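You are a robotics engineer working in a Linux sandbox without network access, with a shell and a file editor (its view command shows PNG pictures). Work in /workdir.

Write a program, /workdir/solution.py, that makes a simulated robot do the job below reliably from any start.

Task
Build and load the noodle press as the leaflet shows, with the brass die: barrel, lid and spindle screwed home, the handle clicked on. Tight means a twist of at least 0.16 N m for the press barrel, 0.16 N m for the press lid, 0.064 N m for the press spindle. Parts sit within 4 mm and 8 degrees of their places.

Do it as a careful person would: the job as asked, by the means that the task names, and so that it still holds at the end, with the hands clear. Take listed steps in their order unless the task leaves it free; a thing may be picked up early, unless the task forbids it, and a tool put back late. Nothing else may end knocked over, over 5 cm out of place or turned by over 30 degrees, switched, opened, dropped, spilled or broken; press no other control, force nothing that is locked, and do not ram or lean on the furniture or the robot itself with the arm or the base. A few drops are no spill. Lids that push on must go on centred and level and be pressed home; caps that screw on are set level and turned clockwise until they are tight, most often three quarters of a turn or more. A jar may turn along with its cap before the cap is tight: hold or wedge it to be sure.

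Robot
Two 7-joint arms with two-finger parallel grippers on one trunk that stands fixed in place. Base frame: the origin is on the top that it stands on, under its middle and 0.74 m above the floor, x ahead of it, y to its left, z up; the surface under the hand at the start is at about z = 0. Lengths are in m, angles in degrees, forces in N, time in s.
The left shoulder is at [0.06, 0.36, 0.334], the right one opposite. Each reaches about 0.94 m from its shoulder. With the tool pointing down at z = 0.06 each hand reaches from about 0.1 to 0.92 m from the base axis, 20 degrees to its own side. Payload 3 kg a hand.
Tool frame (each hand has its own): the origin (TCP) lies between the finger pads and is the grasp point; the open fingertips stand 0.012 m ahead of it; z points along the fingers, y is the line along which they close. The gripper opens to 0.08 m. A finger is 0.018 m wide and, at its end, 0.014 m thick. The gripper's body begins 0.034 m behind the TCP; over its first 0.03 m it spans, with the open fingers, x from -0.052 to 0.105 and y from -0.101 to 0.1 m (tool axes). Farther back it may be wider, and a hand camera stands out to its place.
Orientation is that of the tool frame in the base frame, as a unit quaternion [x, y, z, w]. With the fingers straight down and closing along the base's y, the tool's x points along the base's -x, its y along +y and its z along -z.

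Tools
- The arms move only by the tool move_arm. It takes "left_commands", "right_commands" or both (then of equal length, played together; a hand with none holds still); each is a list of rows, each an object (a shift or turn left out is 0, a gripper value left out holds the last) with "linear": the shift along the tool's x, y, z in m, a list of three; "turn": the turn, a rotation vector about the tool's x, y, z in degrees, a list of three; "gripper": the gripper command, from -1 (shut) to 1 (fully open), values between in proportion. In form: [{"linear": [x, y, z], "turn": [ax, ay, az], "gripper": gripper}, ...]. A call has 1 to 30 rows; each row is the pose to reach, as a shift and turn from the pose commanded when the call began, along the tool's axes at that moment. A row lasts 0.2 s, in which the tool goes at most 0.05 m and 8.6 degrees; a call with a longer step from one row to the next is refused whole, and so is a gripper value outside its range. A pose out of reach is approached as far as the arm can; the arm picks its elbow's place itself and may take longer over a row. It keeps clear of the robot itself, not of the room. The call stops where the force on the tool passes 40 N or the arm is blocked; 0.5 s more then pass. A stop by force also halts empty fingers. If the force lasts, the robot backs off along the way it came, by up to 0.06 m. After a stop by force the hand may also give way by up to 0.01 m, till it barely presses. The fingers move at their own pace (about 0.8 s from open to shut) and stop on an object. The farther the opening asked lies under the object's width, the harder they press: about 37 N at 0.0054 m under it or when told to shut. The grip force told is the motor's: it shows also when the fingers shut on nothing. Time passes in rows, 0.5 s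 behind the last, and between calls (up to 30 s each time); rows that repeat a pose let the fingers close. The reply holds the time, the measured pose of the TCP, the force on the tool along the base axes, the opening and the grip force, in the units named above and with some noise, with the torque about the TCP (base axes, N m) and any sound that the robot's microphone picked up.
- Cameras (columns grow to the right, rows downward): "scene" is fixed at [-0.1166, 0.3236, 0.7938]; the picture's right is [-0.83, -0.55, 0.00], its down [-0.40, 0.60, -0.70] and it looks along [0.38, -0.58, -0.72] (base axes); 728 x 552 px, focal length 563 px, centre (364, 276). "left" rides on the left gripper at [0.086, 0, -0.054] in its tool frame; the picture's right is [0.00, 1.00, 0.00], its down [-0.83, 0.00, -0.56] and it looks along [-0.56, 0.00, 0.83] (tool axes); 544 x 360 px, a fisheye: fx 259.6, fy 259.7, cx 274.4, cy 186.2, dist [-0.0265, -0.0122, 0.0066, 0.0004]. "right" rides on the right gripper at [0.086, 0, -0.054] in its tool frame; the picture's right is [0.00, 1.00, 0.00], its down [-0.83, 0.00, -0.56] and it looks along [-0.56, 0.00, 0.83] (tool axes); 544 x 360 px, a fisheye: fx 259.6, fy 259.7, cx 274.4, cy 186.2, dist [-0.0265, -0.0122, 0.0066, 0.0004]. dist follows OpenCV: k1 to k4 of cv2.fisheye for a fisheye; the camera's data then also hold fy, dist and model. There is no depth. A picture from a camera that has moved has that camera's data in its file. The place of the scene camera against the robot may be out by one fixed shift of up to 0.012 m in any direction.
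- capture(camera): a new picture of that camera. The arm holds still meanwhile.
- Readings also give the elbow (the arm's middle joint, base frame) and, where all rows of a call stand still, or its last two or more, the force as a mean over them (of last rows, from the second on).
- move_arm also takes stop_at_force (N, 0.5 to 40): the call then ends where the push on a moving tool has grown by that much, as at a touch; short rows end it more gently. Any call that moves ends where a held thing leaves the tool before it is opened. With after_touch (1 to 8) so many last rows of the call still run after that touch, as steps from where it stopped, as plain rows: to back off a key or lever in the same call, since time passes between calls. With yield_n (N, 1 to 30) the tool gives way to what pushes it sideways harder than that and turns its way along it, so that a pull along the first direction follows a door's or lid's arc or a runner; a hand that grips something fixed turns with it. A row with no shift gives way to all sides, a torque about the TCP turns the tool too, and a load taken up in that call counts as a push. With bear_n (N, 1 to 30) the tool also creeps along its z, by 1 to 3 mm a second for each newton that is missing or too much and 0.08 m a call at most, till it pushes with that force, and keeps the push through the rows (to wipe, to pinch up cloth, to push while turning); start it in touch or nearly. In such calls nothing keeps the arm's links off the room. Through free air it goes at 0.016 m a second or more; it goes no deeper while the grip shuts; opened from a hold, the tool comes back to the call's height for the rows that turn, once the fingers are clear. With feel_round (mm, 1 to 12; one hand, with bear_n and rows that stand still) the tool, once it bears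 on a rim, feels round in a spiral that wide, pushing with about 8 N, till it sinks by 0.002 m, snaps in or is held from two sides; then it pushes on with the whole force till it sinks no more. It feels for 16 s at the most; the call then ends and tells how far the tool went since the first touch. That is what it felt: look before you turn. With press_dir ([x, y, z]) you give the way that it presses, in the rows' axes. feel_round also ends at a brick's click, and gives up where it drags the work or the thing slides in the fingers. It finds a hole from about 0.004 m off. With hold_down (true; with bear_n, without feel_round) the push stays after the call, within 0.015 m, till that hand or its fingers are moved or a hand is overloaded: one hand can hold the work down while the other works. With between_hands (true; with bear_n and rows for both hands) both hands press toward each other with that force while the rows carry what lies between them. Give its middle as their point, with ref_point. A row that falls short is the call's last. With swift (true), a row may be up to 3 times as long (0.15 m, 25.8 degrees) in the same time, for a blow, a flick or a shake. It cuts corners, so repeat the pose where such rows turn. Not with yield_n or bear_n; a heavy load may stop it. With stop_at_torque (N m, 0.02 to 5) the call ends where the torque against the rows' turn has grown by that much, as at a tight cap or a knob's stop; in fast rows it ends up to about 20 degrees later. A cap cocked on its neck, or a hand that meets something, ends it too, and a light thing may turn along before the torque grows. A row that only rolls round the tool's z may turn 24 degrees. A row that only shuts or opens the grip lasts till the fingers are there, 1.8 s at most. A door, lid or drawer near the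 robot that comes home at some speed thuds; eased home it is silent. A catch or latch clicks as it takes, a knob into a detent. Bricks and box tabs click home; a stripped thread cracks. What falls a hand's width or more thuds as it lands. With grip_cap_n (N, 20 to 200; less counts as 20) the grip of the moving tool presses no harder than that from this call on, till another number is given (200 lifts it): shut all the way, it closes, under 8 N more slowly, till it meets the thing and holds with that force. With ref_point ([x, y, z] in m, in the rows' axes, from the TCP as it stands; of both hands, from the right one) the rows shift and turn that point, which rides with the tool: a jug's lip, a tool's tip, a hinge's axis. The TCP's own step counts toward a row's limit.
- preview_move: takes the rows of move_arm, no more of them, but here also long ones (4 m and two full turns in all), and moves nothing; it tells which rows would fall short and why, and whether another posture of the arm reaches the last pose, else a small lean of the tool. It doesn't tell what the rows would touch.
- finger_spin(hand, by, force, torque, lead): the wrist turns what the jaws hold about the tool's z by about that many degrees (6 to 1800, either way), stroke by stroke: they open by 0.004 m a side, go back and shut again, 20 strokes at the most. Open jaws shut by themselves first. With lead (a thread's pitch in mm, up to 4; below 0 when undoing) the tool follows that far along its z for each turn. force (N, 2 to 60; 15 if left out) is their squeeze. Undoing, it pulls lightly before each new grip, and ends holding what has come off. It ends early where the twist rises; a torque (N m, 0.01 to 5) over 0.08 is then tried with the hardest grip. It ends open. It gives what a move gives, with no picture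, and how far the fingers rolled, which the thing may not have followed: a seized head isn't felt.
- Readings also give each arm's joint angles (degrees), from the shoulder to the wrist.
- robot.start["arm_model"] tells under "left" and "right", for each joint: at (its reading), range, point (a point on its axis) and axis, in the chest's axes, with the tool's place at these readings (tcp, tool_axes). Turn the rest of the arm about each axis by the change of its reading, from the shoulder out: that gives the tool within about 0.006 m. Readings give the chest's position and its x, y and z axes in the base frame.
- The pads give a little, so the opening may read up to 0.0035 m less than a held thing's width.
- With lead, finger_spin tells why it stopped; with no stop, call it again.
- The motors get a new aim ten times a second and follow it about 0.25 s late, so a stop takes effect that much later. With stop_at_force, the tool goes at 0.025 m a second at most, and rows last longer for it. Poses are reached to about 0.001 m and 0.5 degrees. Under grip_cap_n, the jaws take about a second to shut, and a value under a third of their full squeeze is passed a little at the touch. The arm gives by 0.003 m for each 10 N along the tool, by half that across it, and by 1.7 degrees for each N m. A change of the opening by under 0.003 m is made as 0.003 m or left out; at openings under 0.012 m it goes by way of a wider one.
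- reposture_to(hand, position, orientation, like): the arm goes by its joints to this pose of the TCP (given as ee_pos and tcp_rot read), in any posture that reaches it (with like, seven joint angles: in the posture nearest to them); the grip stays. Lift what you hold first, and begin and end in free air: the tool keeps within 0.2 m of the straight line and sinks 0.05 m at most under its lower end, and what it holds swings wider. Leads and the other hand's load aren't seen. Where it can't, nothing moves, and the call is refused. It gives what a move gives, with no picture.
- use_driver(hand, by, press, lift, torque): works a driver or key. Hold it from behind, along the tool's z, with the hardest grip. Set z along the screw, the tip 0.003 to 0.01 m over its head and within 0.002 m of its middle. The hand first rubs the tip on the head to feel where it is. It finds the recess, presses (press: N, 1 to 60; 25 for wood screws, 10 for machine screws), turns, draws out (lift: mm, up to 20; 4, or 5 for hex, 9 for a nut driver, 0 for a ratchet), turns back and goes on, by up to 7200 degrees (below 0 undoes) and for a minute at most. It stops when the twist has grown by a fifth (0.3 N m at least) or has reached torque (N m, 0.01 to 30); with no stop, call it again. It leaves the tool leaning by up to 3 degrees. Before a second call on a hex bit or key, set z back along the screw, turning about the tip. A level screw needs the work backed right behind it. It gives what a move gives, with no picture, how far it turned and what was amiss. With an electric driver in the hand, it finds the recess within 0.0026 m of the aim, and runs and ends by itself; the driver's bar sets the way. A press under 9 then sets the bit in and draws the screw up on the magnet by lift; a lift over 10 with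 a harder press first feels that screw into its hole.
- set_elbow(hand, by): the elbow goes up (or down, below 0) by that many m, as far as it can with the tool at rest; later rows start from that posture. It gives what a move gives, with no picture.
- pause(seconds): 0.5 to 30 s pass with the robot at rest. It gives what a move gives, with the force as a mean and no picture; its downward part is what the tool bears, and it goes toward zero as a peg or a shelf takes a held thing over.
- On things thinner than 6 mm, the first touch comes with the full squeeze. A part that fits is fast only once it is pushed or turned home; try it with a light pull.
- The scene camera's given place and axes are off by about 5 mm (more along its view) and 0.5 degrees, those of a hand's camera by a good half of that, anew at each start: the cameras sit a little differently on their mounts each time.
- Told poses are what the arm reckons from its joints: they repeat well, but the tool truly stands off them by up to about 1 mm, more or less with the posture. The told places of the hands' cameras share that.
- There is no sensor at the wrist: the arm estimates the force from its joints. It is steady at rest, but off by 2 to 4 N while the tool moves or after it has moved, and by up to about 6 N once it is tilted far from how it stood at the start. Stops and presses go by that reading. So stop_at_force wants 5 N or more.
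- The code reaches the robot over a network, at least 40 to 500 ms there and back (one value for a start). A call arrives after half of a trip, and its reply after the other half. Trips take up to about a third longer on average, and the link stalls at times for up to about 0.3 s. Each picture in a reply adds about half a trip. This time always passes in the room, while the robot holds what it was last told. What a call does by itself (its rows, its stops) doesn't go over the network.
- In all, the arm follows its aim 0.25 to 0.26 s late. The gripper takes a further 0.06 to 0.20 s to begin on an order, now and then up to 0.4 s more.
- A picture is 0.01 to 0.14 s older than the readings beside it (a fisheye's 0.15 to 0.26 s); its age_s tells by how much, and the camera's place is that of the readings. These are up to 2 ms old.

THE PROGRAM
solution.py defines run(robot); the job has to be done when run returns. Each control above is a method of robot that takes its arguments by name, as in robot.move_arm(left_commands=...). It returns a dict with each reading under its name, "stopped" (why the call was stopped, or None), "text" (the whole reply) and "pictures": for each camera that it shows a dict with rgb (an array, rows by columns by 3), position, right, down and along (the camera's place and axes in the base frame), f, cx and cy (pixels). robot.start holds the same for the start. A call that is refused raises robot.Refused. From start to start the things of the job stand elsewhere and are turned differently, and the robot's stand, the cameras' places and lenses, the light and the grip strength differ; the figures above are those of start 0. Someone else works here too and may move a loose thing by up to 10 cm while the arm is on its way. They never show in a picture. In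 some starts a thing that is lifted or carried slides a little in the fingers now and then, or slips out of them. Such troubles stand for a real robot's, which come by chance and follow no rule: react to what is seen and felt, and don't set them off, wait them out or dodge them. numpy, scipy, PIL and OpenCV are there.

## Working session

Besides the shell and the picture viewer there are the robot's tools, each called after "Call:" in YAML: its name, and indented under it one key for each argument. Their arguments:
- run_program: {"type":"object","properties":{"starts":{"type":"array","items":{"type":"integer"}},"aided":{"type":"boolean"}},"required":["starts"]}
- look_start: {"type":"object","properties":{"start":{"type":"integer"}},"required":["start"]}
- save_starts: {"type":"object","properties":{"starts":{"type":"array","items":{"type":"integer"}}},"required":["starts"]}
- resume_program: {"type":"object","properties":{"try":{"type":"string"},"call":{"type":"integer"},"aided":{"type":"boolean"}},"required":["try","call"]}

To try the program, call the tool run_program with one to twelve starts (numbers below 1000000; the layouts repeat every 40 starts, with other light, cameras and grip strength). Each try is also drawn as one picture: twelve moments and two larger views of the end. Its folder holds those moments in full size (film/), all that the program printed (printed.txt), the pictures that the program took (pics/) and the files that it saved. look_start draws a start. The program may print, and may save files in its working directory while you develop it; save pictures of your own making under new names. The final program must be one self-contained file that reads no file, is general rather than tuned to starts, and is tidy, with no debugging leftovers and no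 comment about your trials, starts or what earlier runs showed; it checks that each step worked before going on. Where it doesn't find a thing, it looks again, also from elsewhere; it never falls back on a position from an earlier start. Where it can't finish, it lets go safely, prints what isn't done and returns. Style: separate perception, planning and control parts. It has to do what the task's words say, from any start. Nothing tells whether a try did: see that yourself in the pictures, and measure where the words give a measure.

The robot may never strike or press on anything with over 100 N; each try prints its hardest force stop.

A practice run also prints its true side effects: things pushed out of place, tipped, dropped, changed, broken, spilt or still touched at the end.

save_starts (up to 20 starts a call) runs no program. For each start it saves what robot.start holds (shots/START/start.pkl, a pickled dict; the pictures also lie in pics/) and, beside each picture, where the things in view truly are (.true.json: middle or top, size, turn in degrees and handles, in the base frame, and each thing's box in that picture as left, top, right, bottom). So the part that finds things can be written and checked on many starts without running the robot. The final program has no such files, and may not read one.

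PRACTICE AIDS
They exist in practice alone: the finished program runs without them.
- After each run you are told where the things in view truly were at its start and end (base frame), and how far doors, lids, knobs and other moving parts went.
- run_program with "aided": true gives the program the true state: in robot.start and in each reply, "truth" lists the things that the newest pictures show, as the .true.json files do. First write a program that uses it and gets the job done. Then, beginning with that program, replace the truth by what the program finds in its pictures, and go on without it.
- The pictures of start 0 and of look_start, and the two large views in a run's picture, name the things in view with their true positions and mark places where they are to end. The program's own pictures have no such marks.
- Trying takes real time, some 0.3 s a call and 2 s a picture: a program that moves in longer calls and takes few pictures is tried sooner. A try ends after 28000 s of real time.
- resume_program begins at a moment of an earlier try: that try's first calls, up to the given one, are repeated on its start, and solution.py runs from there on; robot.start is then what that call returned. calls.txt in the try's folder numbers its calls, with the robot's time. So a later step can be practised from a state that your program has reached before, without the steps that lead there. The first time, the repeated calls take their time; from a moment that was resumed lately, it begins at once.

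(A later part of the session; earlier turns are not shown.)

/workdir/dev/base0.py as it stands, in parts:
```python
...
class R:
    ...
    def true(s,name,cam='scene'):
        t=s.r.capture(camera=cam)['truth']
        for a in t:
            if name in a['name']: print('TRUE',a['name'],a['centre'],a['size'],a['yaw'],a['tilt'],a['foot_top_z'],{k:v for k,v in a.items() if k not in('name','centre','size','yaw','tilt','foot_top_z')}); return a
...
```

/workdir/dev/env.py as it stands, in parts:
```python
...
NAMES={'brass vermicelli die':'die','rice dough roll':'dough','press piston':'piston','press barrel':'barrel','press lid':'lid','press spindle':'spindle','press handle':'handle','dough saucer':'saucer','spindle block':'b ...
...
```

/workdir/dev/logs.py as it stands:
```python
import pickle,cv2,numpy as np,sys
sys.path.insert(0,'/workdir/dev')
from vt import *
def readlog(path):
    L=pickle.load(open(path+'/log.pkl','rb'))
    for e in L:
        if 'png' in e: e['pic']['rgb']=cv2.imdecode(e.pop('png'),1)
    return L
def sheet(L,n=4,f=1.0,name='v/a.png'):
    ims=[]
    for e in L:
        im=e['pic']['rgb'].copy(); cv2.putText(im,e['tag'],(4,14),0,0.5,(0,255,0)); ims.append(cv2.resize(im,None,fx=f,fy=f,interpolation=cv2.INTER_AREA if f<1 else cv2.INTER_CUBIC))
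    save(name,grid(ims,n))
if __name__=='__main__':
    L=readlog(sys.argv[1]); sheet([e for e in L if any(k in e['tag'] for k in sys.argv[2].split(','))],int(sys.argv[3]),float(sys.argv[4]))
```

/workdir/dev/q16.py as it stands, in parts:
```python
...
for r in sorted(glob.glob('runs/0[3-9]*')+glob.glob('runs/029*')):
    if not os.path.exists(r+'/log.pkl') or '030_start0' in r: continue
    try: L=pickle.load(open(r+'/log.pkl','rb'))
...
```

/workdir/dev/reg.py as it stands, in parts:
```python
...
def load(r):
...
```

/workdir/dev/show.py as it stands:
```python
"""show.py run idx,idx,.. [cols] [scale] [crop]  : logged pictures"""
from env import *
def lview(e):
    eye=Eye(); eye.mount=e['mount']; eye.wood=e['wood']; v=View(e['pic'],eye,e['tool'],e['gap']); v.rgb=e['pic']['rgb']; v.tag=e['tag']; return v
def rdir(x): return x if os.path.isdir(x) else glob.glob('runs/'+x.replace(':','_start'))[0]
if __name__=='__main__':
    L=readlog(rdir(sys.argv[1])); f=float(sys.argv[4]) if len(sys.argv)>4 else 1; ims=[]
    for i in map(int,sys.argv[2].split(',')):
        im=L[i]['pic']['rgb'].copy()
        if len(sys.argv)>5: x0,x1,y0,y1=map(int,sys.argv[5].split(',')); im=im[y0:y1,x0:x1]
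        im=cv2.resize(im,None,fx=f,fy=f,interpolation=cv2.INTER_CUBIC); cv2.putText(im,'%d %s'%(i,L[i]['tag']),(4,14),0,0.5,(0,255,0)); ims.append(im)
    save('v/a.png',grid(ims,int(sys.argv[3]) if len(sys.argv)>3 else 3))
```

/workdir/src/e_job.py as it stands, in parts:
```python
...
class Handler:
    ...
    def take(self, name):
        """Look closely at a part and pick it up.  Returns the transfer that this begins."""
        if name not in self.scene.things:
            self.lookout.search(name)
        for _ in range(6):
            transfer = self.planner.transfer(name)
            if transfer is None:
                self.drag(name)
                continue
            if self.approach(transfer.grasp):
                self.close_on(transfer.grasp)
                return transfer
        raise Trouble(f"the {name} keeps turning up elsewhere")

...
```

```bash
cd /workdir; cat > dev/r3.py <<'E'
from env import *
import json
for r in sorted(glob.glob('runs/0[234]*_start*')):
    if not os.path.exists(r+'/log.pkl') or int(r[5:8])<28: continue
    try: L=pickle.load(open(r+'/log.pkl','rb'))
    except Exception as e: continue
    last={}; touched=set(); out=[]
    for i,e in enumerate(L):
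        if not e.get('truth'): continue
        tag=e['tag'].split()
        if tag[0] in('close_on',) and len(tag)>1: touched.add(tag[1])
        for t in e['truth']:
            n=NAMES.get(t['name'])
            if n in last and n not in touched and np.linalg.norm(np.subtract(t['centre'],last[n][0]))>.004: out.append('%s %s->%s yaw %d->%d (%s, #%d)'%(n,last[n][0][:2],t['centre'][:2],last[n][1],t['yaw'],e['tag'],i))
            last[n]=(t['centre'],t['yaw'])
    print(r[5:],len(L),out)
E
python3 dev/r3.py; python3 - <<'E'
import json,glob
for s in range(20):
    T={}
    for f in glob.glob('/workdir/shots/%d/pics/*.true.json'%s)+glob.glob('/workdir/shots/%d/*.true.json'%s):
        d=json.load(open(f)); d=d if isinstance(d,list) else d.get('things',d)
        for t in d: T[t['name'].split()[-1] if 'ribbon' not in t['name'] else 'rib']=t.get('centre',t.get('middle'))
    print(s,' '.join('%s(%.2f,%.2f)'%(k[:4],*v[:2]) for k,v in sorted(T.items()) if k not in('block','saucer')))
E
```

```text
028_start0 44 ['None [0.39, 0.335]->[0.475, 0.33] yaw -90->-135 (sweep , #1)', 'None [0.475, 0.33]->[0.39, 0.415] yaw -135->-90 (sweep , #1)', 'None [0.39, 0.415]->[0.39, 0.335] yaw -90->-90 (sweep , #2)', 'None [0.39, 0.335]->[0.39, 0.415] yaw -90->-90 (sweep , #2)', 'None [0.39, 0.415]->[0.475, 0.33] yaw -90->-135 (sweep , #2)', 'None [0.475, 0.33]->[0.475, 0.405] yaw -135->-55 (sweep , #2)', 'None [0.475, 0.405]->[0.275, 0.45] yaw -55->-90 (sweep , #2)', 'None [0.275, 0.45]->[0.45, 0.55] yaw -90->-65 (sweep , #2)', 'None [0.45, 0.55]->[0.275, 0.59] yaw -65->-90 (sweep , #2)', 'None [0.275, 0.59]->[0.39, 0.415] yaw -90->-90 (sweep , #3)', 'None [0.39, 0.415]->[0.45, 0.55] yaw -90->-65 (sweep , #3)', 'None [0.45, 0.55]->[0.275, 0.45] yaw -65->-90 (sweep , #3)', 'None [0.275, 0.45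]->[0.275, 0.59] yaw -90->-90 (sweep , #3)', 'None [0.275, 0.59]->[0.475, 0.405] yaw -90->-55 (sweep , #3)', 'None [0.475, 0.405]->[0.39, 0.335] yaw -55->-90 (sweep , #3)', 'None [0.39, 0.335]->[0.475, 0.33] yaw -90->-135 (sweep , #3)', 'None [0.475, 0.33]->[0.39, 0.335] yaw -135->-90 (search dough, #27)', 'None [0.39, 0.335]->[0.475, 0.33] yaw -90->-135 (search dough, #27)', 'None [0.475, 0.33]->[0.39, 0.415] yaw -135->-90 (search dough, #27)', 'None [0.39, 0.415]->[0.475, 0.405] yaw -90->-55 (search dough, #27)', 'None [0.475, 0.405]->[0.275, 0.45] yaw -55->-90 (search dough, #27)', 'None [0.275, 0.45]->[0.39, 0.335] yaw -90->-90 (search dough, #28)', 'None [0.39, 0.335]->[0.475, 0.33] yaw -90->-135 (search dough, #28)', 'None [0.475, 0.33]->[0.39, 0.415] yaw -135->-90 (search dough, #28)', 'None [0.39, 0.415]->[0.475, 0.405] yaw -90->-55 (search dough, #28)', 'None [0.475, 0.405]->[0.39, 0.335] yaw -55->-90 (search dough, #30)', 'None [0.39, 0.335]->[0.475, 0.33] yaw -90->-135 (search dough, #30)', 'None [0.475, 0.33]->[0.39, 0.415] yaw -135->-90 (search dough, #30)', 'None [0.39, 0.415]->[0.475, 0.405] yaw -90->-55 (search dough, #30)', 'None [0.475, 0.405]->[0.275, 0.45] yaw -55->-90 (search dough, #30)', 'None [0.275, 0.45]->[0.39, 0.335] yaw -90->-90 (search dough, #31)', 'None [0.39, 0.335]->[0.475, 0.33] yaw -90->-135 (search dough, #31)', 'None [0.475, 0.33]->[0.39, 0.415] yaw -135->-90 (search dough, #31)', 'None [0.39, 0.415]->[0.475, 0.405] yaw -90->-55 (search dough, #31)']
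029_start1 274 ['None [0.39, 0.635]->[0.475, 0.63] yaw -90->-135 (sweep , #3)', 'None [0.475, 0.63]->[0.39, 0.715] yaw -135->-90 (sweep , #3)', 'None [0.39, 0.715]->[0.475, 0.705] yaw -90->-55 (sweep , #3)', 'None [0.475, 0.705]->[0.275, 0.75] yaw -55->-90 (sweep , #3)', 'None [0.275, 0.75]->[0.39, 0.635] yaw -90->-90 (confirm barrel, #22)', 'None [0.39, 0.635]->[0.475, 0.63] yaw -90->-135 (confirm barrel, #22)', 'None [0.475, 0.63]->[0.39, 0.715] yaw -135->-90 (confirm barrel, #22)', 'None [0.39, 0.715]->[0.475, 0.705] yaw -90->-55 (confirm barrel, #22)', 'None [0.475, 0.705]->[0.39, 0.635] yaw -55->-90 (search barrel, #23)', 'None [0.39, 0.635]->[0.475, 0.63] yaw -90->-135 (search barrel, #23)', 'None [0.475, 0.63]->[0.39, 0.635] yaw -135->-90 (search barrel, #24)', 'None [0.39, 0.635]->[0.475, 0.63] yaw -90->-135 (search barrel, #24)', 'None [0.475, 0.63]->[0.39, 0.635] yaw -135->-90 (sweep barrel, #32)', 'None [0.39, 0.635]->[0.475, 0.63] yaw -90->-135 (sweep barrel, #32)', 'None [0.475, 0.63]->[0.39, 0.715] yaw -135->-90 (sweep barrel, #32)', 'None [0.39, 0.715]->[0.475, 0.705] yaw -90->-55 (sweep barrel, #32)', 'None [0.475, 0.705]->[0.275, 0.75] yaw -55->-90 (sweep barrel, #32)', 'None [0.275, 0.75]->[0.39, 0.635] yaw -90->-90 (confirm barrel, #33)', 'None [0.39, 0.635]->[0.475, 0.63] yaw -90->-135 (confirm barrel, #33)', 'None [0.475, 0.63]->[0.39, 0.715] yaw -135->-90 (confirm barrel, #33)', 'None [0.39, 0.715]->[0.475, 0.705] yaw -90->-55 (confirm barrel, #33)', 'None [0.475, 0.705]->[0.39, 0.635] yaw -55->-90 (search barrel, #34)', 'None [0.39, 0.635]->[0.475, 0.63] yaw -90->-135 (search barrel, #34)', 'None [0.475, 0.63]->[0.39, 0.635] yaw -135->-90 (search barrel, #35)', 'None [0.39, 0.635]->[0.475, 0.63] yaw -90->-135 (search barrel, #35)', 'None [0.475, 0.63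]->[0.39, 0.635] yaw -135->-90 (sweep barrel, #43)', 'None [0.39, 0.635]->[0.475, 0.63] yaw -90->-135 (sweep barrel, #43)', 'None [0.475, 0.63]->[0.39, 0.715] yaw -135->-90 (sweep barrel, #43)', 'None [0.39, 0.715]->[0.475, 0.705] yaw -90->-55 (sweep barrel, #43)', 'None [0.475, 0.705]->[0.275, 0.75] yaw -55->-90 (sweep barrel, #43)', 'None [0.275, 0.75]->[0.39, 0.635] yaw -90->-90 (confirm barrel, #44)', 'None [0.39, 0.635]->[0.475, 0.63] yaw -90->-135 (confirm barrel, #44)', 'None [0.475, 0.63]->[0.39, 0.715] yaw -135->-90 (confirm barrel, #44)', 'None [0.39, 0.715]->[0.475, 0.705] yaw -90->-55 (confirm barrel, #44)', 'None [0.475, 0.705]->[0.39, 0.635] yaw -55->-90 (search barrel, #45)', 'None [0.39, 0.635]->[0.475, 0.63] yaw -90->-135 (search barrel, #45)', 'None [0.475, 0.63]->[0.39, 0.635] yaw -135->-90 (search barrel, #46)', 'None [0.39, 0.635]->[0.475, 0.63] yaw -90->-135 (search barrel, #46)', 'None [0.475, 0.63]->[0.39, 0.635] yaw -135->-90 (sweep barrel, #54)', 'None [0.39, 0.635]->[0.475, 0.63] yaw -90->-135 (sweep barrel, #54)', 'None [0.475, 0.63]->[0.39, 0.715] yaw -135->-90 (sweep barrel, #54)', 'None [0.39, 0.715]->[0.475, 0.705] yaw -90->-55 (sweep barrel, #54)', 'None [0.475, 0.705]->[0.275, 0.75] yaw -55->-90 (sweep barrel, #54)', 'None [0.275, 0.75]->[0.39, 0.635] yaw -90->-90 (confirm barrel, #55)', 'None [0.39, 0.635]->[0.475, 0.63] yaw -90->-135 (confirm barrel, #55)', 'None [0.475, 0.63]->[0.39, 0.715] yaw -135->-90 (confirm barrel, #55)', 'None [0.39, 0.715]->[0.475, 0.705] yaw -90->-55 (confirm barrel, #55)', 'None [0.475, 0.705]->[0.39, 0.635] yaw -55->-90 (search barrel, #56)', 'None [0.39, 0.635]->[0.475, 0.63] yaw -90->-135 (search barrel, #56)', 'None [0.475, 0.63]->[0.39, 0.635] yaw -135->-90 (search barrel, #57)', 'None [0.39, 0.635]->[0.475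, 0.63] yaw -90->-135 (search barrel, #57)', 'None [0.475, 0.63]->[0.39, 0.635] yaw -135->-90 (sweep barrel, #65)', 'None [0.39, 0.635]->[0.475, 0.63] yaw -90->-135 (sweep barrel, #65)', 'None [0.475, 0.63]->[0.39, 0.715] yaw -135->-90 (sweep barrel, #65)', 'None [0.39, 0.715]->[0.475, 0.705] yaw -90->-55 (sweep barrel, #65)', 'None [0.475, 0.705]->[0.275, 0.75] yaw -55->-90 (sweep barrel, #65)', 'None [0.275, 0.75]->[0.39, 0.635] yaw -90->-90 (search barrel, #66)', 'None [0.39, 0.635]->[0.475, 0.63] yaw -90->-135 (search barrel, #66)', 'None [0.475, 0.63]->[0.39, 0.715] yaw -135->-90 (search barrel, #66)', 'None [0.39, 0.715]->[0.475, 0.705] yaw -90->-55 (search barrel, #66)', 'None [0.475, 0.705]->[0.275, 0.75] yaw -55->-90 (search barrel, #66)', 'None [0.275, 0.75]->[0.45, 0.85] yaw -90->-65 (search barrel, #66)', 'None [0.45, 0.85]->[0.275, 0.89] yaw -65->-90 (search barrel, #66)', 'None [0.275, 0.89]->[0.39, 0.635] yaw -90->-90 (search barrel, #67)', 'None [0.39, 0.635]->[0.475, 0.63] yaw -90->-135 (search barrel, #67)', 'None [0.475, 0.63]->[0.39, 0.715] yaw -135->-90 (search barrel, #67)', 'None [0.39, 0.715]->[0.475, 0.705] yaw -90->-55 (search barrel, #67)', 'None [0.475, 0.705]->[0.275, 0.75] yaw -55->-90 (search barrel, #67)', 'None [0.275, 0.75]->[0.45, 0.85] yaw -90->-65 (search barrel, #67)', 'None [0.45, 0.85]->[0.39, 0.635] yaw -65->-90 (sweep barrel, #71)', 'None [0.39, 0.635]->[0.475, 0.63] yaw -90->-135 (sweep barrel, #71)', 'None [0.475, 0.63]->[0.39, 0.715] yaw -135->-90 (sweep barrel, #71)', 'None [0.39, 0.715]->[0.475, 0.705] yaw -90->-55 (sweep barrel, #71)', 'None [0.475, 0.705]->[0.275, 0.75] yaw -55->-90 (sweep barrel, #71)', 'None [0.275, 0.75]->[0.39, 0.635] yaw -90->-90 (confirm barrel, #76)', 'None [0.39, 0.635]->[0.475, 0.63] yaw -90->-135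 (confirm barrel, #76)', 'None [0.475, 0.63]->[0.39, 0.715] yaw -135->-90 (confirm barrel, #76)', 'None [0.39, 0.715]->[0.475, 0.705] yaw -90->-55 (confirm barrel, #76)', 'None [0.475, 0.705]->[0.39, 0.635] yaw -55->-90 (search barrel, #77)', 'None [0.39, 0.635]->[0.475, 0.63] yaw -90->-135 (search barrel, #77)', 'None [0.475, 0.63]->[0.39, 0.635] yaw -135->-90 (search barrel, #78)', 'None [0.39, 0.635]->[0.475, 0.63] yaw -90->-135 (search barrel, #78)', 'None [0.475, 0.63]->[0.39, 0.635] yaw -135->-90 (sweep barrel, #86)', 'None [0.39, 0.635]->[0.475, 0.63] yaw -90->-135 (sweep barrel, #86)', 'None [0.475, 0.63]->[0.39, 0.715] yaw -135->-90 (sweep barrel, #86)', 'None [0.39, 0.715]->[0.475, 0.705] yaw -90->-55 (sweep barrel, #86)', 'None [0.475, 0.705]->[0.275, 0.75] yaw -55->-90 (sweep barrel, #86)', 'None [0.275, 0.75]->[0.39, 0.635] yaw -90->-90 (confirm barrel, #87)', 'None [0.39, 0.635]->[0.475, 0.63] yaw -90->-135 (confirm barrel, #87)', 'None [0.475, 0.63]->[0.39, 0.715] yaw -135->-90 (confirm barrel, #87)', 'None [0.39, 0.715]->[0.475, 0.705] yaw -90->-55 (confirm barrel, #87)', 'None [0.475, 0.705]->[0.39, 0.635] yaw -55->-90 (search barrel, #88)', 'None [0.39, 0.635]->[0.475, 0.63] yaw -90->-135 (search barrel, #88)', 'None [0.475, 0.63]->[0.39, 0.635] yaw -135->-90 (search barrel, #89)', 'None [0.39, 0.635]->[0.475, 0.63] yaw -90->-135 (search barrel, #89)', 'None [0.475, 0.63]->[0.39, 0.635] yaw -135->-90 (sweep barrel, #97)', 'None [0.39, 0.635]->[0.475, 0.63] yaw -90->-135 (sweep barrel, #97)', 'None [0.475, 0.63]->[0.39, 0.715] yaw -135->-90 (sweep barrel, #97)', 'None [0.39, 0.715]->[0.475, 0.705] yaw -90->-55 (sweep barrel, #97)', 'None [0.475, 0.705]->[0.275, 0.75] yaw -55->-90 (sweep barrel, #97)', 'None [0.275, 0.75]->[0.39, 0.635] yaw -90->-90 (confirm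 barrel, #98)', 'None [0.39, 0.635]->[0.475, 0.63] yaw -90->-135 (confirm barrel, #98)', 'None [0.475, 0.63]->[0.39, 0.715] yaw -135->-90 (confirm barrel, #98)', 'None [0.39, 0.715]->[0.475, 0.705] yaw -90->-55 (confirm barrel, #98)', 'None [0.475, 0.705]->[0.39, 0.635] yaw -55->-90 (search barrel, #99)', 'None [0.39, 0.635]->[0.475, 0.63] yaw -90->-135 (search barrel, #99)', 'None [0.475, 0.63]->[0.39, 0.635] yaw -135->-90 (search barrel, #100)', 'None [0.39, 0.635]->[0.475, 0.63] yaw -90->-135 (search barrel, #100)', 'None [0.475, 0.63]->[0.39, 0.635] yaw -135->-90 (confirm barrel, #101)', 'None [0.39, 0.635]->[0.475, 0.63] yaw -90->-135 (confirm barrel, #101)', 'None [0.475, 0.63]->[0.39, 0.715] yaw -135->-90 (confirm barrel, #101)', 'None [0.39, 0.715]->[0.475, 0.705] yaw -90->-55 (confirm barrel, #101)', 'None [0.475, 0.705]->[0.39, 0.635] yaw -55->-90 (search barrel, #102)', 'None [0.39, 0.635]->[0.475, 0.63] yaw -90->-135 (search barrel, #102)', 'None [0.475, 0.63]->[0.39, 0.635] yaw -135->-90 (search barrel, #103)', 'None [0.39, 0.635]->[0.475, 0.63] yaw -90->-135 (search barrel, #103)', 'None [0.475, 0.63]->[0.39, 0.635] yaw -135->-90 (sweep barrel, #111)', 'None [0.39, 0.635]->[0.475, 0.63] yaw -90->-135 (sweep barrel, #111)', 'None [0.475, 0.63]->[0.39, 0.715] yaw -135->-90 (sweep barrel, #111)', 'None [0.39, 0.715]->[0.475, 0.705] yaw -90->-55 (sweep barrel, #111)', 'None [0.475, 0.705]->[0.275, 0.75] yaw -55->-90 (sweep barrel, #111)', 'None [0.275, 0.75]->[0.39, 0.635] yaw -90->-90 (search barrel, #112)', 'None [0.39, 0.635]->[0.475, 0.63] yaw -90->-135 (search barrel, #112)', 'None [0.475, 0.63]->[0.39, 0.715] yaw -135->-90 (search barrel, #112)', 'None [0.39, 0.715]->[0.475, 0.705] yaw -90->-55 (search barrel, #112)', 'None [0.475, 0.705]->[0.275, 0.75] yaw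 -55->-90 (search barrel, #112)', 'None [0.275, 0.75]->[0.45, 0.85] yaw -90->-65 (search barrel, #112)', 'None [0.45, 0.85]->[0.275, 0.89] yaw -65->-90 (search barrel, #112)', 'None [0.275, 0.89]->[0.39, 0.635] yaw -90->-90 (search barrel, #113)', 'None [0.39, 0.635]->[0.475, 0.63] yaw -90->-135 (search barrel, #113)', 'None [0.475, 0.63]->[0.39, 0.715] yaw -135->-90 (search barrel, #113)', 'None [0.39, 0.715]->[0.475, 0.705] yaw -90->-55 (search barrel, #113)', 'None [0.475, 0.705]->[0.275, 0.75] yaw -55->-90 (search barrel, #113)', 'None [0.275, 0.75]->[0.45, 0.85] yaw -90->-65 (search barrel, #113)', 'None [0.45, 0.85]->[0.39, 0.635] yaw -65->-90 (sweep barrel, #117)', 'None [0.39, 0.635]->[0.475, 0.63] yaw -90->-135 (sweep barrel, #117)', 'None [0.475, 0.63]->[0.39, 0.715] yaw -135->-90 (sweep barrel, #117)', 'None [0.39, 0.715]->[0.475, 0.705] yaw -90->-55 (sweep barrel, #117)', 'None [0.475, 0.705]->[0.275, 0.75] yaw -55->-90 (sweep barrel, #117)', 'None [0.275, 0.75]->[0.39, 0.635] yaw -90->-90 (confirm barrel, #122)', 'None [0.39, 0.635]->[0.475, 0.63] yaw -90->-135 (confirm barrel, #122)', 'None [0.475, 0.63]->[0.39, 0.715] yaw -135->-90 (confirm barrel, #122)', 'None [0.39, 0.715]->[0.475, 0.705] yaw -90->-55 (confirm barrel, #122)', 'None [0.475, 0.705]->[0.39, 0.635] yaw -55->-90 (search barrel, #123)', 'None [0.39, 0.635]->[0.475, 0.63] yaw -90->-135 (search barrel, #123)', 'None [0.475, 0.63]->[0.39, 0.635] yaw -135->-90 (search barrel, #124)', 'None [0.39, 0.635]->[0.475, 0.63] yaw -90->-135 (search barrel, #124)', 'None [0.475, 0.63]->[0.39, 0.635] yaw -135->-90 (confirm barrel, #125)', 'None [0.39, 0.635]->[0.475, 0.63] yaw -90->-135 (confirm barrel, #125)', 'None [0.475, 0.63]->[0.39, 0.715] yaw -135->-90 (confirm barrel, #125)', 'None [0.39, 0.715]->[0.475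, 0.705] yaw -90->-55 (confirm barrel, #125)', 'None [0.475, 0.705]->[0.39, 0.635] yaw -55->-90 (search barrel, #126)', 'None [0.39, 0.635]->[0.475, 0.63] yaw -90->-135 (search barrel, #126)', 'None [0.475, 0.63]->[0.39, 0.635] yaw -135->-90 (search barrel, #127)', 'None [0.39, 0.635]->[0.475, 0.63] yaw -90->-135 (search barrel, #127)', 'None [0.475, 0.63]->[0.39, 0.635] yaw -135->-90 (sweep barrel, #135)', 'None [0.39, 0.635]->[0.475, 0.63] yaw -90->-135 (sweep barrel, #135)', 'None [0.475, 0.63]->[0.39, 0.715] yaw -135->-90 (sweep barrel, #135)', 'None [0.39, 0.715]->[0.475, 0.705] yaw -90->-55 (sweep barrel, #135)', 'None [0.475, 0.705]->[0.275, 0.75] yaw -55->-90 (sweep barrel, #135)', 'None [0.275, 0.75]->[0.39, 0.635] yaw -90->-90 (confirm barrel, #136)', 'None [0.39, 0.635]->[0.475, 0.63] yaw -90->-135 (confirm barrel, #136)', 'None [0.475, 0.63]->[0.39, 0.715] yaw -135->-90 (confirm barrel, #136)', 'None [0.39, 0.715]->[0.475, 0.705] yaw -90->-55 (confirm barrel, #136)', 'None [0.475, 0.705]->[0.39, 0.635] yaw -55->-90 (search barrel, #137)', 'None [0.39, 0.635]->[0.475, 0.63] yaw -90->-135 (search barrel, #137)', 'None [0.475, 0.63]->[0.39, 0.635] yaw -135->-90 (search barrel, #138)', 'None [0.39, 0.635]->[0.475, 0.63] yaw -90->-135 (search barrel, #138)', 'None [0.475, 0.63]->[0.39, 0.635] yaw -135->-90 (sweep barrel, #146)', 'None [0.39, 0.635]->[0.475, 0.63] yaw -90->-135 (sweep barrel, #146)', 'None [0.475, 0.63]->[0.39, 0.715] yaw -135->-90 (sweep barrel, #146)', 'None [0.39, 0.715]->[0.475, 0.705] yaw -90->-55 (sweep barrel, #146)', 'None [0.475, 0.705]->[0.275, 0.75] yaw -55->-90 (sweep barrel, #146)', 'None [0.275, 0.75]->[0.39, 0.635] yaw -90->-90 (confirm barrel, #147)', 'None [0.39, 0.635]->[0.475, 0.63] yaw -90->-135 (confirm barrel, #147)', 'None [0.475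, 0.63]->[0.39, 0.715] yaw -135->-90 (confirm barrel, #147)', 'None [0.39, 0.715]->[0.475, 0.705] yaw -90->-55 (confirm barrel, #147)', 'None [0.475, 0.705]->[0.39, 0.635] yaw -55->-90 (search barrel, #148)', 'None [0.39, 0.635]->[0.475, 0.63] yaw -90->-135 (search barrel, #148)', 'None [0.475, 0.63]->[0.39, 0.635] yaw -135->-90 (search barrel, #149)', 'None [0.39, 0.635]->[0.475, 0.63] yaw -90->-135 (search barrel, #149)', 'None [0.475, 0.63]->[0.39, 0.635] yaw -135->-90 (sweep barrel, #157)', 'None [0.39, 0.635]->[0.475, 0.63] yaw -90->-135 (sweep barrel, #157)', 'None [0.475, 0.63]->[0.39, 0.715] yaw -135->-90 (sweep barrel, #157)', 'None [0.39, 0.715]->[0.475, 0.705] yaw -90->-55 (sweep barrel, #157)', 'None [0.475, 0.705]->[0.275, 0.75] yaw -55->-90 (sweep barrel, #157)', 'None [0.275, 0.75]->[0.39, 0.635] yaw -90->-90 (search barrel, #158)', 'None [0.39, 0.635]->[0.475, 0.63] yaw -90->-135 (search barrel, #158)', 'None [0.475, 0.63]->[0.39, 0.715] yaw -135->-90 (search barrel, #158)', 'None [0.39, 0.715]->[0.475, 0.705] yaw -90->-55 (search barrel, #158)', 'None [0.475, 0.705]->[0.275, 0.75] yaw -55->-90 (search barrel, #158)', 'None [0.275, 0.75]->[0.45, 0.85] yaw -90->-65 (search barrel, #158)', 'None [0.45, 0.85]->[0.275, 0.89] yaw -65->-90 (search barrel, #158)', 'None [0.275, 0.89]->[0.39, 0.635] yaw -90->-90 (search barrel, #159)', 'None [0.39, 0.635]->[0.475, 0.63] yaw -90->-135 (search barrel, #159)', 'None [0.475, 0.63]->[0.39, 0.715] yaw -135->-90 (search barrel, #159)', 'None [0.39, 0.715]->[0.475, 0.705] yaw -90->-55 (search barrel, #159)', 'None [0.475, 0.705]->[0.275, 0.75] yaw -55->-90 (search barrel, #159)', 'None [0.275, 0.75]->[0.45, 0.85] yaw -90->-65 (search barrel, #159)', 'None [0.45, 0.85]->[0.39, 0.635] yaw -65->-90 (sweep barrel, #163)', 'None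 [0.39, 0.635]->[0.475, 0.63] yaw -90->-135 (sweep barrel, #163)', 'None [0.475, 0.63]->[0.39, 0.715] yaw -135->-90 (sweep barrel, #163)', 'None [0.39, 0.715]->[0.475, 0.705] yaw -90->-55 (sweep barrel, #163)', 'None [0.475, 0.705]->[0.275, 0.75] yaw -55->-90 (sweep barrel, #163)', 'None [0.275, 0.75]->[0.39, 0.635] yaw -90->-90 (confirm barrel, #168)', 'None [0.39, 0.635]->[0.475, 0.63] yaw -90->-135 (confirm barrel, #168)', 'None [0.475, 0.63]->[0.39, 0.715] yaw -135->-90 (confirm barrel, #168)', 'None [0.39, 0.715]->[0.475, 0.705] yaw -90->-55 (confirm barrel, #168)', 'None [0.475, 0.705]->[0.39, 0.635] yaw -55->-90 (search barrel, #169)', 'None [0.39, 0.635]->[0.475, 0.63] yaw -90->-135 (search barrel, #169)', 'None [0.475, 0.63]->[0.39, 0.635] yaw -135->-90 (search barrel, #170)', 'None [0.39, 0.635]->[0.475, 0.63] yaw -90->-135 (search barrel, #170)', 'None [0.475, 0.63]->[0.39, 0.635] yaw -135->-90 (sweep barrel, #178)', 'None [0.39, 0.635]->[0.475, 0.63] yaw -90->-135 (sweep barrel, #178)', 'None [0.475, 0.63]->[0.39, 0.715] yaw -135->-90 (sweep barrel, #178)', 'None [0.39, 0.715]->[0.475, 0.705] yaw -90->-55 (sweep barrel, #178)', 'None [0.475, 0.705]->[0.275, 0.75] yaw -55->-90 (sweep barrel, #178)', 'None [0.275, 0.75]->[0.39, 0.635] yaw -90->-90 (confirm barrel, #179)', 'None [0.39, 0.635]->[0.475, 0.63] yaw -90->-135 (confirm barrel, #179)', 'None [0.475, 0.63]->[0.39, 0.715] yaw -135->-90 (confirm barrel, #179)', 'None [0.39, 0.715]->[0.475, 0.705] yaw -90->-55 (confirm barrel, #179)', 'None [0.475, 0.705]->[0.39, 0.635] yaw -55->-90 (search barrel, #180)', 'None [0.39, 0.635]->[0.475, 0.63] yaw -90->-135 (search barrel, #180)', 'None [0.475, 0.63]->[0.39, 0.635] yaw -135->-90 (search barrel, #181)', 'None [0.39, 0.635]->[0.475, 0.63] yaw -90->-135 (search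 barrel, #181)', 'None [0.475, 0.63]->[0.39, 0.635] yaw -135->-90 (confirm barrel, #182)', 'None [0.39, 0.635]->[0.475, 0.63] yaw -90->-135 (confirm barrel, #182)', 'None [0.475, 0.63]->[0.39, 0.715] yaw -135->-90 (confirm barrel, #182)', 'None [0.39, 0.715]->[0.475, 0.705] yaw -90->-55 (confirm barrel, #182)', 'None [0.475, 0.705]->[0.39, 0.635] yaw -55->-90 (search barrel, #183)', 'None [0.39, 0.635]->[0.475, 0.63] yaw -90->-135 (search barrel, #183)', 'None [0.475, 0.63]->[0.39, 0.635] yaw -135->-90 (search barrel, #184)', 'None [0.39, 0.635]->[0.475, 0.63] yaw -90->-135 (search barrel, #184)', 'None [0.475, 0.63]->[0.39, 0.635] yaw -135->-90 (confirm barrel, #185)', 'None [0.39, 0.635]->[0.475, 0.63] yaw -90->-135 (confirm barrel, #185)', 'None [0.475, 0.63]->[0.39, 0.715] yaw -135->-90 (confirm barrel, #185)', 'None [0.39, 0.715]->[0.475, 0.705] yaw -90->-55 (confirm barrel, #185)', 'None [0.475, 0.705]->[0.39, 0.635] yaw -55->-90 (search barrel, #186)', 'None [0.39, 0.635]->[0.475, 0.63] yaw -90->-135 (search barrel, #186)', 'None [0.475, 0.63]->[0.39, 0.635] yaw -135->-90 (search barrel, #187)', 'None [0.39, 0.635]->[0.475, 0.63] yaw -90->-135 (search barrel, #187)', 'None [0.475, 0.63]->[0.39, 0.635] yaw -135->-90 (sweep barrel, #195)', 'None [0.39, 0.635]->[0.475, 0.63] yaw -90->-135 (sweep barrel, #195)', 'None [0.475, 0.63]->[0.39, 0.715] yaw -135->-90 (sweep barrel, #195)', 'None [0.39, 0.715]->[0.475, 0.705] yaw -90->-55 (sweep barrel, #195)', 'None [0.475, 0.705]->[0.275, 0.75] yaw -55->-90 (sweep barrel, #195)', 'None [0.275, 0.75]->[0.39, 0.635] yaw -90->-90 (search barrel, #196)', 'None [0.39, 0.635]->[0.475, 0.63] yaw -90->-135 (search barrel, #196)', 'None [0.475, 0.63]->[0.39, 0.715] yaw -135->-90 (search barrel, #196)', 'None [0.39, 0.715]->[0.475, 0.705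] yaw -90->-55 (search barrel, #196)', 'None [0.475, 0.705]->[0.275, 0.75] yaw -55->-90 (search barrel, #196)', 'None [0.275, 0.75]->[0.45, 0.85] yaw -90->-65 (search barrel, #196)', 'None [0.45, 0.85]->[0.275, 0.89] yaw -65->-90 (search barrel, #196)', 'None [0.275, 0.89]->[0.39, 0.635] yaw -90->-90 (search barrel, #197)', 'None [0.39, 0.635]->[0.475, 0.63] yaw -90->-135 (search barrel, #197)', 'None [0.475, 0.63]->[0.39, 0.715] yaw -135->-90 (search barrel, #197)', 'None [0.39, 0.715]->[0.475, 0.705] yaw -90->-55 (search barrel, #197)', 'None [0.475, 0.705]->[0.275, 0.75] yaw -55->-90 (search barrel, #197)', 'None [0.275, 0.75]->[0.45, 0.85] yaw -90->-65 (search barrel, #197)', 'None [0.45, 0.85]->[0.39, 0.635] yaw -65->-90 (sweep barrel, #201)', 'None [0.39, 0.635]->[0.475, 0.63] yaw -90->-135 (sweep barrel, #201)', 'None [0.475, 0.63]->[0.39, 0.715] yaw -135->-90 (sweep barrel, #201)', 'None [0.39, 0.715]->[0.475, 0.705] yaw -90->-55 (sweep barrel, #201)', 'None [0.475, 0.705]->[0.275, 0.75] yaw -55->-90 (sweep barrel, #201)', 'None [0.275, 0.75]->[0.39, 0.635] yaw -90->-90 (confirm barrel, #206)', 'None [0.39, 0.635]->[0.475, 0.63] yaw -90->-135 (confirm barrel, #206)', 'None [0.475, 0.63]->[0.39, 0.715] yaw -135->-90 (confirm barrel, #206)', 'None [0.39, 0.715]->[0.475, 0.705] yaw -90->-55 (confirm barrel, #206)', 'None [0.475, 0.705]->[0.39, 0.635] yaw -55->-90 (search barrel, #207)', 'None [0.39, 0.635]->[0.475, 0.63] yaw -90->-135 (search barrel, #207)', 'None [0.475, 0.63]->[0.39, 0.635] yaw -135->-90 (search barrel, #208)', 'None [0.39, 0.635]->[0.475, 0.63] yaw -90->-135 (search barrel, #208)', 'None [0.475, 0.63]->[0.39, 0.635] yaw -135->-90 (confirm barrel, #209)', 'None [0.39, 0.635]->[0.475, 0.63] yaw -90->-135 (confirm barrel, #209)', 'None [0.475, 0.63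]->[0.39, 0.715] yaw -135->-90 (confirm barrel, #209)', 'None [0.39, 0.715]->[0.475, 0.705] yaw -90->-55 (confirm barrel, #209)', 'None [0.475, 0.705]->[0.39, 0.635] yaw -55->-90 (search barrel, #210)', 'None [0.39, 0.635]->[0.475, 0.63] yaw -90->-135 (search barrel, #210)', 'None [0.475, 0.63]->[0.39, 0.635] yaw -135->-90 (search barrel, #211)', 'None [0.39, 0.635]->[0.475, 0.63] yaw -90->-135 (search barrel, #211)', 'None [0.475, 0.63]->[0.39, 0.635] yaw -135->-90 (confirm barrel, #212)', 'None [0.39, 0.635]->[0.475, 0.63] yaw -90->-135 (confirm barrel, #212)', 'None [0.475, 0.63]->[0.39, 0.715] yaw -135->-90 (confirm barrel, #212)', 'None [0.39, 0.715]->[0.475, 0.705] yaw -90->-55 (confirm barrel, #212)', 'None [0.475, 0.705]->[0.39, 0.635] yaw -55->-90 (search barrel, #213)', 'None [0.39, 0.635]->[0.475, 0.63] yaw -90->-135 (search barrel, #213)', 'None [0.475, 0.63]->[0.39, 0.635] yaw -135->-90 (search barrel, #214)', 'None [0.39, 0.635]->[0.475, 0.63] yaw -90->-135 (search barrel, #214)', 'None [0.475, 0.63]->[0.39, 0.635] yaw -135->-90 (sweep barrel, #222)', 'None [0.39, 0.635]->[0.475, 0.63] yaw -90->-135 (sweep barrel, #222)', 'None [0.475, 0.63]->[0.39, 0.715] yaw -135->-90 (sweep barrel, #222)', 'None [0.39, 0.715]->[0.475, 0.705] yaw -90->-55 (sweep barrel, #222)', 'None [0.475, 0.705]->[0.275, 0.75] yaw -55->-90 (sweep barrel, #222)', 'None [0.275, 0.75]->[0.39, 0.635] yaw -90->-90 (confirm barrel, #223)', 'None [0.39, 0.635]->[0.475, 0.63] yaw -90->-135 (confirm barrel, #223)', 'None [0.475, 0.63]->[0.39, 0.715] yaw -135->-90 (confirm barrel, #223)', 'None [0.39, 0.715]->[0.475, 0.705] yaw -90->-55 (confirm barrel, #223)', 'None [0.475, 0.705]->[0.39, 0.635] yaw -55->-90 (search barrel, #224)', 'None [0.39, 0.635]->[0.475, 0.63] yaw -90->-135 (search barrel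, #224)', 'None [0.475, 0.63]->[0.39, 0.635] yaw -135->-90 (search barrel, #225)', 'None [0.39, 0.635]->[0.475, 0.63] yaw -90->-135 (search barrel, #225)', 'None [0.475, 0.63]->[0.39, 0.635] yaw -135->-90 (search barrel, #226)', 'None [0.39, 0.635]->[0.475, 0.63] yaw -90->-135 (search barrel, #226)', 'None [0.475, 0.63]->[0.39, 0.635] yaw -135->-90 (search barrel, #227)', 'None [0.39, 0.635]->[0.475, 0.63] yaw -90->-135 (search barrel, #227)', 'None [0.475, 0.63]->[0.39, 0.635] yaw -135->-90 (confirm barrel, #228)', 'None [0.39, 0.635]->[0.475, 0.63] yaw -90->-135 (confirm barrel, #228)', 'None [0.475, 0.63]->[0.39, 0.715] yaw -135->-90 (confirm barrel, #228)', 'None [0.39, 0.715]->[0.475, 0.705] yaw -90->-55 (confirm barrel, #228)', 'None [0.475, 0.705]->[0.39, 0.635] yaw -55->-90 (search barrel, #229)', 'None [0.39, 0.635]->[0.475, 0.63] yaw -90->-135 (search barrel, #229)', 'None [0.475, 0.63]->[0.39, 0.635] yaw -135->-90 (search barrel, #230)', 'None [0.39, 0.635]->[0.475, 0.63] yaw -90->-135 (search barrel, #230)', 'None [0.475, 0.63]->[0.39, 0.635] yaw -135->-90 (sweep barrel, #238)', 'None [0.39, 0.635]->[0.475, 0.63] yaw -90->-135 (sweep barrel, #238)', 'None [0.475, 0.63]->[0.39, 0.715] yaw -135->-90 (sweep barrel, #238)', 'None [0.39, 0.715]->[0.475, 0.705] yaw -90->-55 (sweep barrel, #238)', 'None [0.475, 0.705]->[0.275, 0.75] yaw -55->-90 (sweep barrel, #238)', 'None [0.275, 0.75]->[0.39, 0.635] yaw -90->-90 (confirm barrel, #239)', 'None [0.39, 0.635]->[0.475, 0.63] yaw -90->-135 (confirm barrel, #239)', 'None [0.475, 0.63]->[0.39, 0.715] yaw -135->-90 (confirm barrel, #239)', 'None [0.39, 0.715]->[0.475, 0.705] yaw -90->-55 (confirm barrel, #239)', 'None [0.475, 0.705]->[0.39, 0.635] yaw -55->-90 (search barrel, #240)', 'None [0.39, 0.635]->[0.475, 0.63] yaw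 -90->-135 (search barrel, #240)', 'None [0.475, 0.63]->[0.39, 0.635] yaw -135->-90 (search barrel, #241)', 'None [0.39, 0.635]->[0.475, 0.63] yaw -90->-135 (search barrel, #241)', 'None [0.475, 0.63]->[0.39, 0.635] yaw -135->-90 (sweep barrel, #249)', 'None [0.39, 0.635]->[0.475, 0.63] yaw -90->-135 (sweep barrel, #249)', 'None [0.475, 0.63]->[0.39, 0.715] yaw -135->-90 (sweep barrel, #249)', 'None [0.39, 0.715]->[0.475, 0.705] yaw -90->-55 (sweep barrel, #249)', 'None [0.475, 0.705]->[0.275, 0.75] yaw -55->-90 (sweep barrel, #249)', 'None [0.275, 0.75]->[0.39, 0.635] yaw -90->-90 (confirm barrel, #250)', 'None [0.39, 0.635]->[0.475, 0.63] yaw -90->-135 (confirm barrel, #250)', 'None [0.475, 0.63]->[0.39, 0.715] yaw -135->-90 (confirm barrel, #250)', 'None [0.39, 0.715]->[0.475, 0.705] yaw -90->-55 (confirm barrel, #250)', 'None [0.475, 0.705]->[0.39, 0.635] yaw -55->-90 (search barrel, #251)', 'None [0.39, 0.635]->[0.475, 0.63] yaw -90->-135 (search barrel, #251)', 'None [0.475, 0.63]->[0.39, 0.635] yaw -135->-90 (search barrel, #252)', 'None [0.39, 0.635]->[0.475, 0.63] yaw -90->-135 (search barrel, #252)', 'None [0.475, 0.63]->[0.39, 0.635] yaw -135->-90 (sweep barrel, #260)', 'None [0.39, 0.635]->[0.475, 0.63] yaw -90->-135 (sweep barrel, #260)', 'None [0.475, 0.63]->[0.39, 0.715] yaw -135->-90 (sweep barrel, #260)', 'None [0.39, 0.715]->[0.475, 0.705] yaw -90->-55 (sweep barrel, #260)', 'None [0.475, 0.705]->[0.275, 0.75] yaw -55->-90 (sweep barrel, #260)', 'None [0.275, 0.75]->[0.39, 0.635] yaw -90->-90 (confirm barrel, #261)', 'None [0.39, 0.635]->[0.475, 0.63] yaw -90->-135 (confirm barrel, #261)', 'None [0.475, 0.63]->[0.39, 0.715] yaw -135->-90 (confirm barrel, #261)', 'None [0.39, 0.715]->[0.475, 0.705] yaw -90->-55 (confirm barrel, #261)', 'None [0.475, 0.705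]->[0.39, 0.635] yaw -55->-90 (search barrel, #262)', 'None [0.39, 0.635]->[0.475, 0.63] yaw -90->-135 (search barrel, #262)', 'None [0.475, 0.63]->[0.39, 0.635] yaw -135->-90 (search barrel, #263)', 'None [0.39, 0.635]->[0.475, 0.63] yaw -90->-135 (search barrel, #263)', 'None [0.475, 0.63]->[0.39, 0.635] yaw -135->-90 (search barrel, #264)', 'None [0.39, 0.635]->[0.475, 0.63] yaw -90->-135 (search barrel, #264)', 'None [0.475, 0.63]->[0.39, 0.635] yaw -135->-90 (search barrel, #265)', 'None [0.39, 0.635]->[0.475, 0.63] yaw -90->-135 (search barrel, #265)', 'None [0.475, 0.63]->[0.39, 0.635] yaw -135->-90 (sweep barrel, #273)', 'None [0.39, 0.635]->[0.475, 0.63] yaw -90->-135 (sweep barrel, #273)', 'None [0.475, 0.63]->[0.39, 0.715] yaw -135->-90 (sweep barrel, #273)', 'None [0.39, 0.715]->[0.475, 0.705] yaw -90->-55 (sweep barrel, #273)', 'None [0.475, 0.705]->[0.275, 0.75] yaw -55->-90 (sweep barrel, #273)']
< truncated lines 3-29 >
...lid(0.47,0.22) pist(0.13,-0.16) rib(0.26,0.38) roll(0.36,0.41) spin(0.35,-0.06)
10 barr(0.18,0.15) cap(0.39,0.64) die(0.47,0.42) hand(0.20,-0.21) knob(0.47,0.63) leaf(0.65,0.17) lid(0.48,0.07) pist(0.31,-0.20) rib(0.26,0.38) roll(0.35,0.37) spin(0.42,-0.04)
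11 barr(0.36,0.19) die(0.32,-0.09) hand(0.12,-0.20) leaf(0.61,0.03) lid(0.12,-0.08) pist(0.17,0.06) rib(0.26,0.28) roll(0.29,0.38) spin(0.43,-0.13)
12 barr(0.38,0.23) die(0.11,0.12) hand(0.35,-0.16) leaf(0.55,0.19) lid(0.33,-0.00) pist(0.12,-0.11) roll(0.28,0.48) spin(0.23,-0.06)
13 barr(0.41,-0.11) die(0.29,0.09) hand(0.25,-0.41) leaf(0.66,-0.12) lid(0.22,-0.28) pist(0.44,0.07) roll(0.39,0.24) spin(0.44,-0.25)
14 barr(0.15,-0.21) die(0.23,0.14) hand(0.56,-0.55) leaf(0.61,-0.08) lid(0.42,-0.43) pist(0.29,-0.52) rib(0.26,0.03) roll(0.39,0.08) spin(0.32,-0.39)
15 barr(0.35,0.15) die(0.12,0.02) hand(0.38,-0.17) leaf(0.57,0.12) lid(0.27,-0.21) pist(0.15,0.16) roll(0.45,0.45) spin(0.34,-0.00)
16 barr(0.46,-0.10) die(0.38,0.02) hand(0.43,-0.47) leaf(0.63,-0.10) lid(0.38,-0.21) pist(0.20,-0.19) roll(0.34,0.23) spin(0.31,-0.33)
17 barr(0.16,0.13) die(0.36,0.01) hand(0.28,-0.37) leaf(0.67,0.03) lid(0.39,-0.13) pist(0.39,-0.27) roll(0.38,0.18) spin(0.24,-0.21)
18 barr(0.29,0.26) die(0.52,0.20) hand(0.30,-0.23) leaf(0.66,0.06) lid(0.45,0.12) pist(0.34,-0.12) roll(0.46,0.37) spin(0.31,0.02)
19 barr(0.28,0.27) cap(0.34,0.69) die(0.41,0.21) hand(0.15,0.08) knob(0.42,0.76) leaf(0.60,0.24) lid(0.23,-0.16) pist(0.41,0.05) rib(0.21,0.43) roll(0.38,0.52) spin(0.31,-0.01)
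```

```bash
cd /workdir; sed -i "s/            if n in last and/            if n is None: continue\n            if n in last and/; s/    print(r\[5:\],len(L),out)/    if out: print(r[5:],out[:3])\n    else: print(r[5:],end=' ')/" dev/r3.py; python3 dev/r3.py | cut -c1-330 | head -40
```

```text
028_start0 029_start1 029_start4 030_start0 ['leaflet [0.583, -0.124]->[0.673, 0.79] yaw -91->-90 (search barrel, #62)', 'leaflet [0.673, 0.79]->[0.583, -0.124] yaw -90->-91 (search_press barrel, #64)', 'leaflet [0.583, -0.124]->[0.673, 0.79] yaw -91->-90 (search barrel, #118)']
030_start1 030_start19 ['barrel [0.278, 0.267]->[0.279, 0.295] yaw 151->65 (search barrel, #22)']
030_start3 032_start0 ['die [0.134, 0.054]->[0.096, -0.022] yaw -128->-129 (search die, #19)']
032_start19 ['barrel [0.278, 0.267]->[0.293, 0.295] yaw 151->64 (search barrel, #30)', 'barrel [0.293, 0.295]->[0.313, 0.337] yaw 64->58 (search barrel, #32)']
032_start7 ['barrel [0.421, 0.085]->[0.453, 0.063] yaw -123->-37 (search barrel, #23)']
032_start9 ['barrel [0.467, 0.039]->[0.448, 0.088] yaw 120->-164 (confirm barrel, #22)']
041_start10 041_start11 ['lid [0.125, -0.077]->[0.032, -0.11] yaw 109->115 (confirm lid, #38)']
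041_start12 041_start2 041_start4 041_start5 041_start6 041_start8 
```

```bash
cd /workdir; python3 dev/show.py 041:11 38,39,0,1 2 1.3
```

```text
(no output)
```

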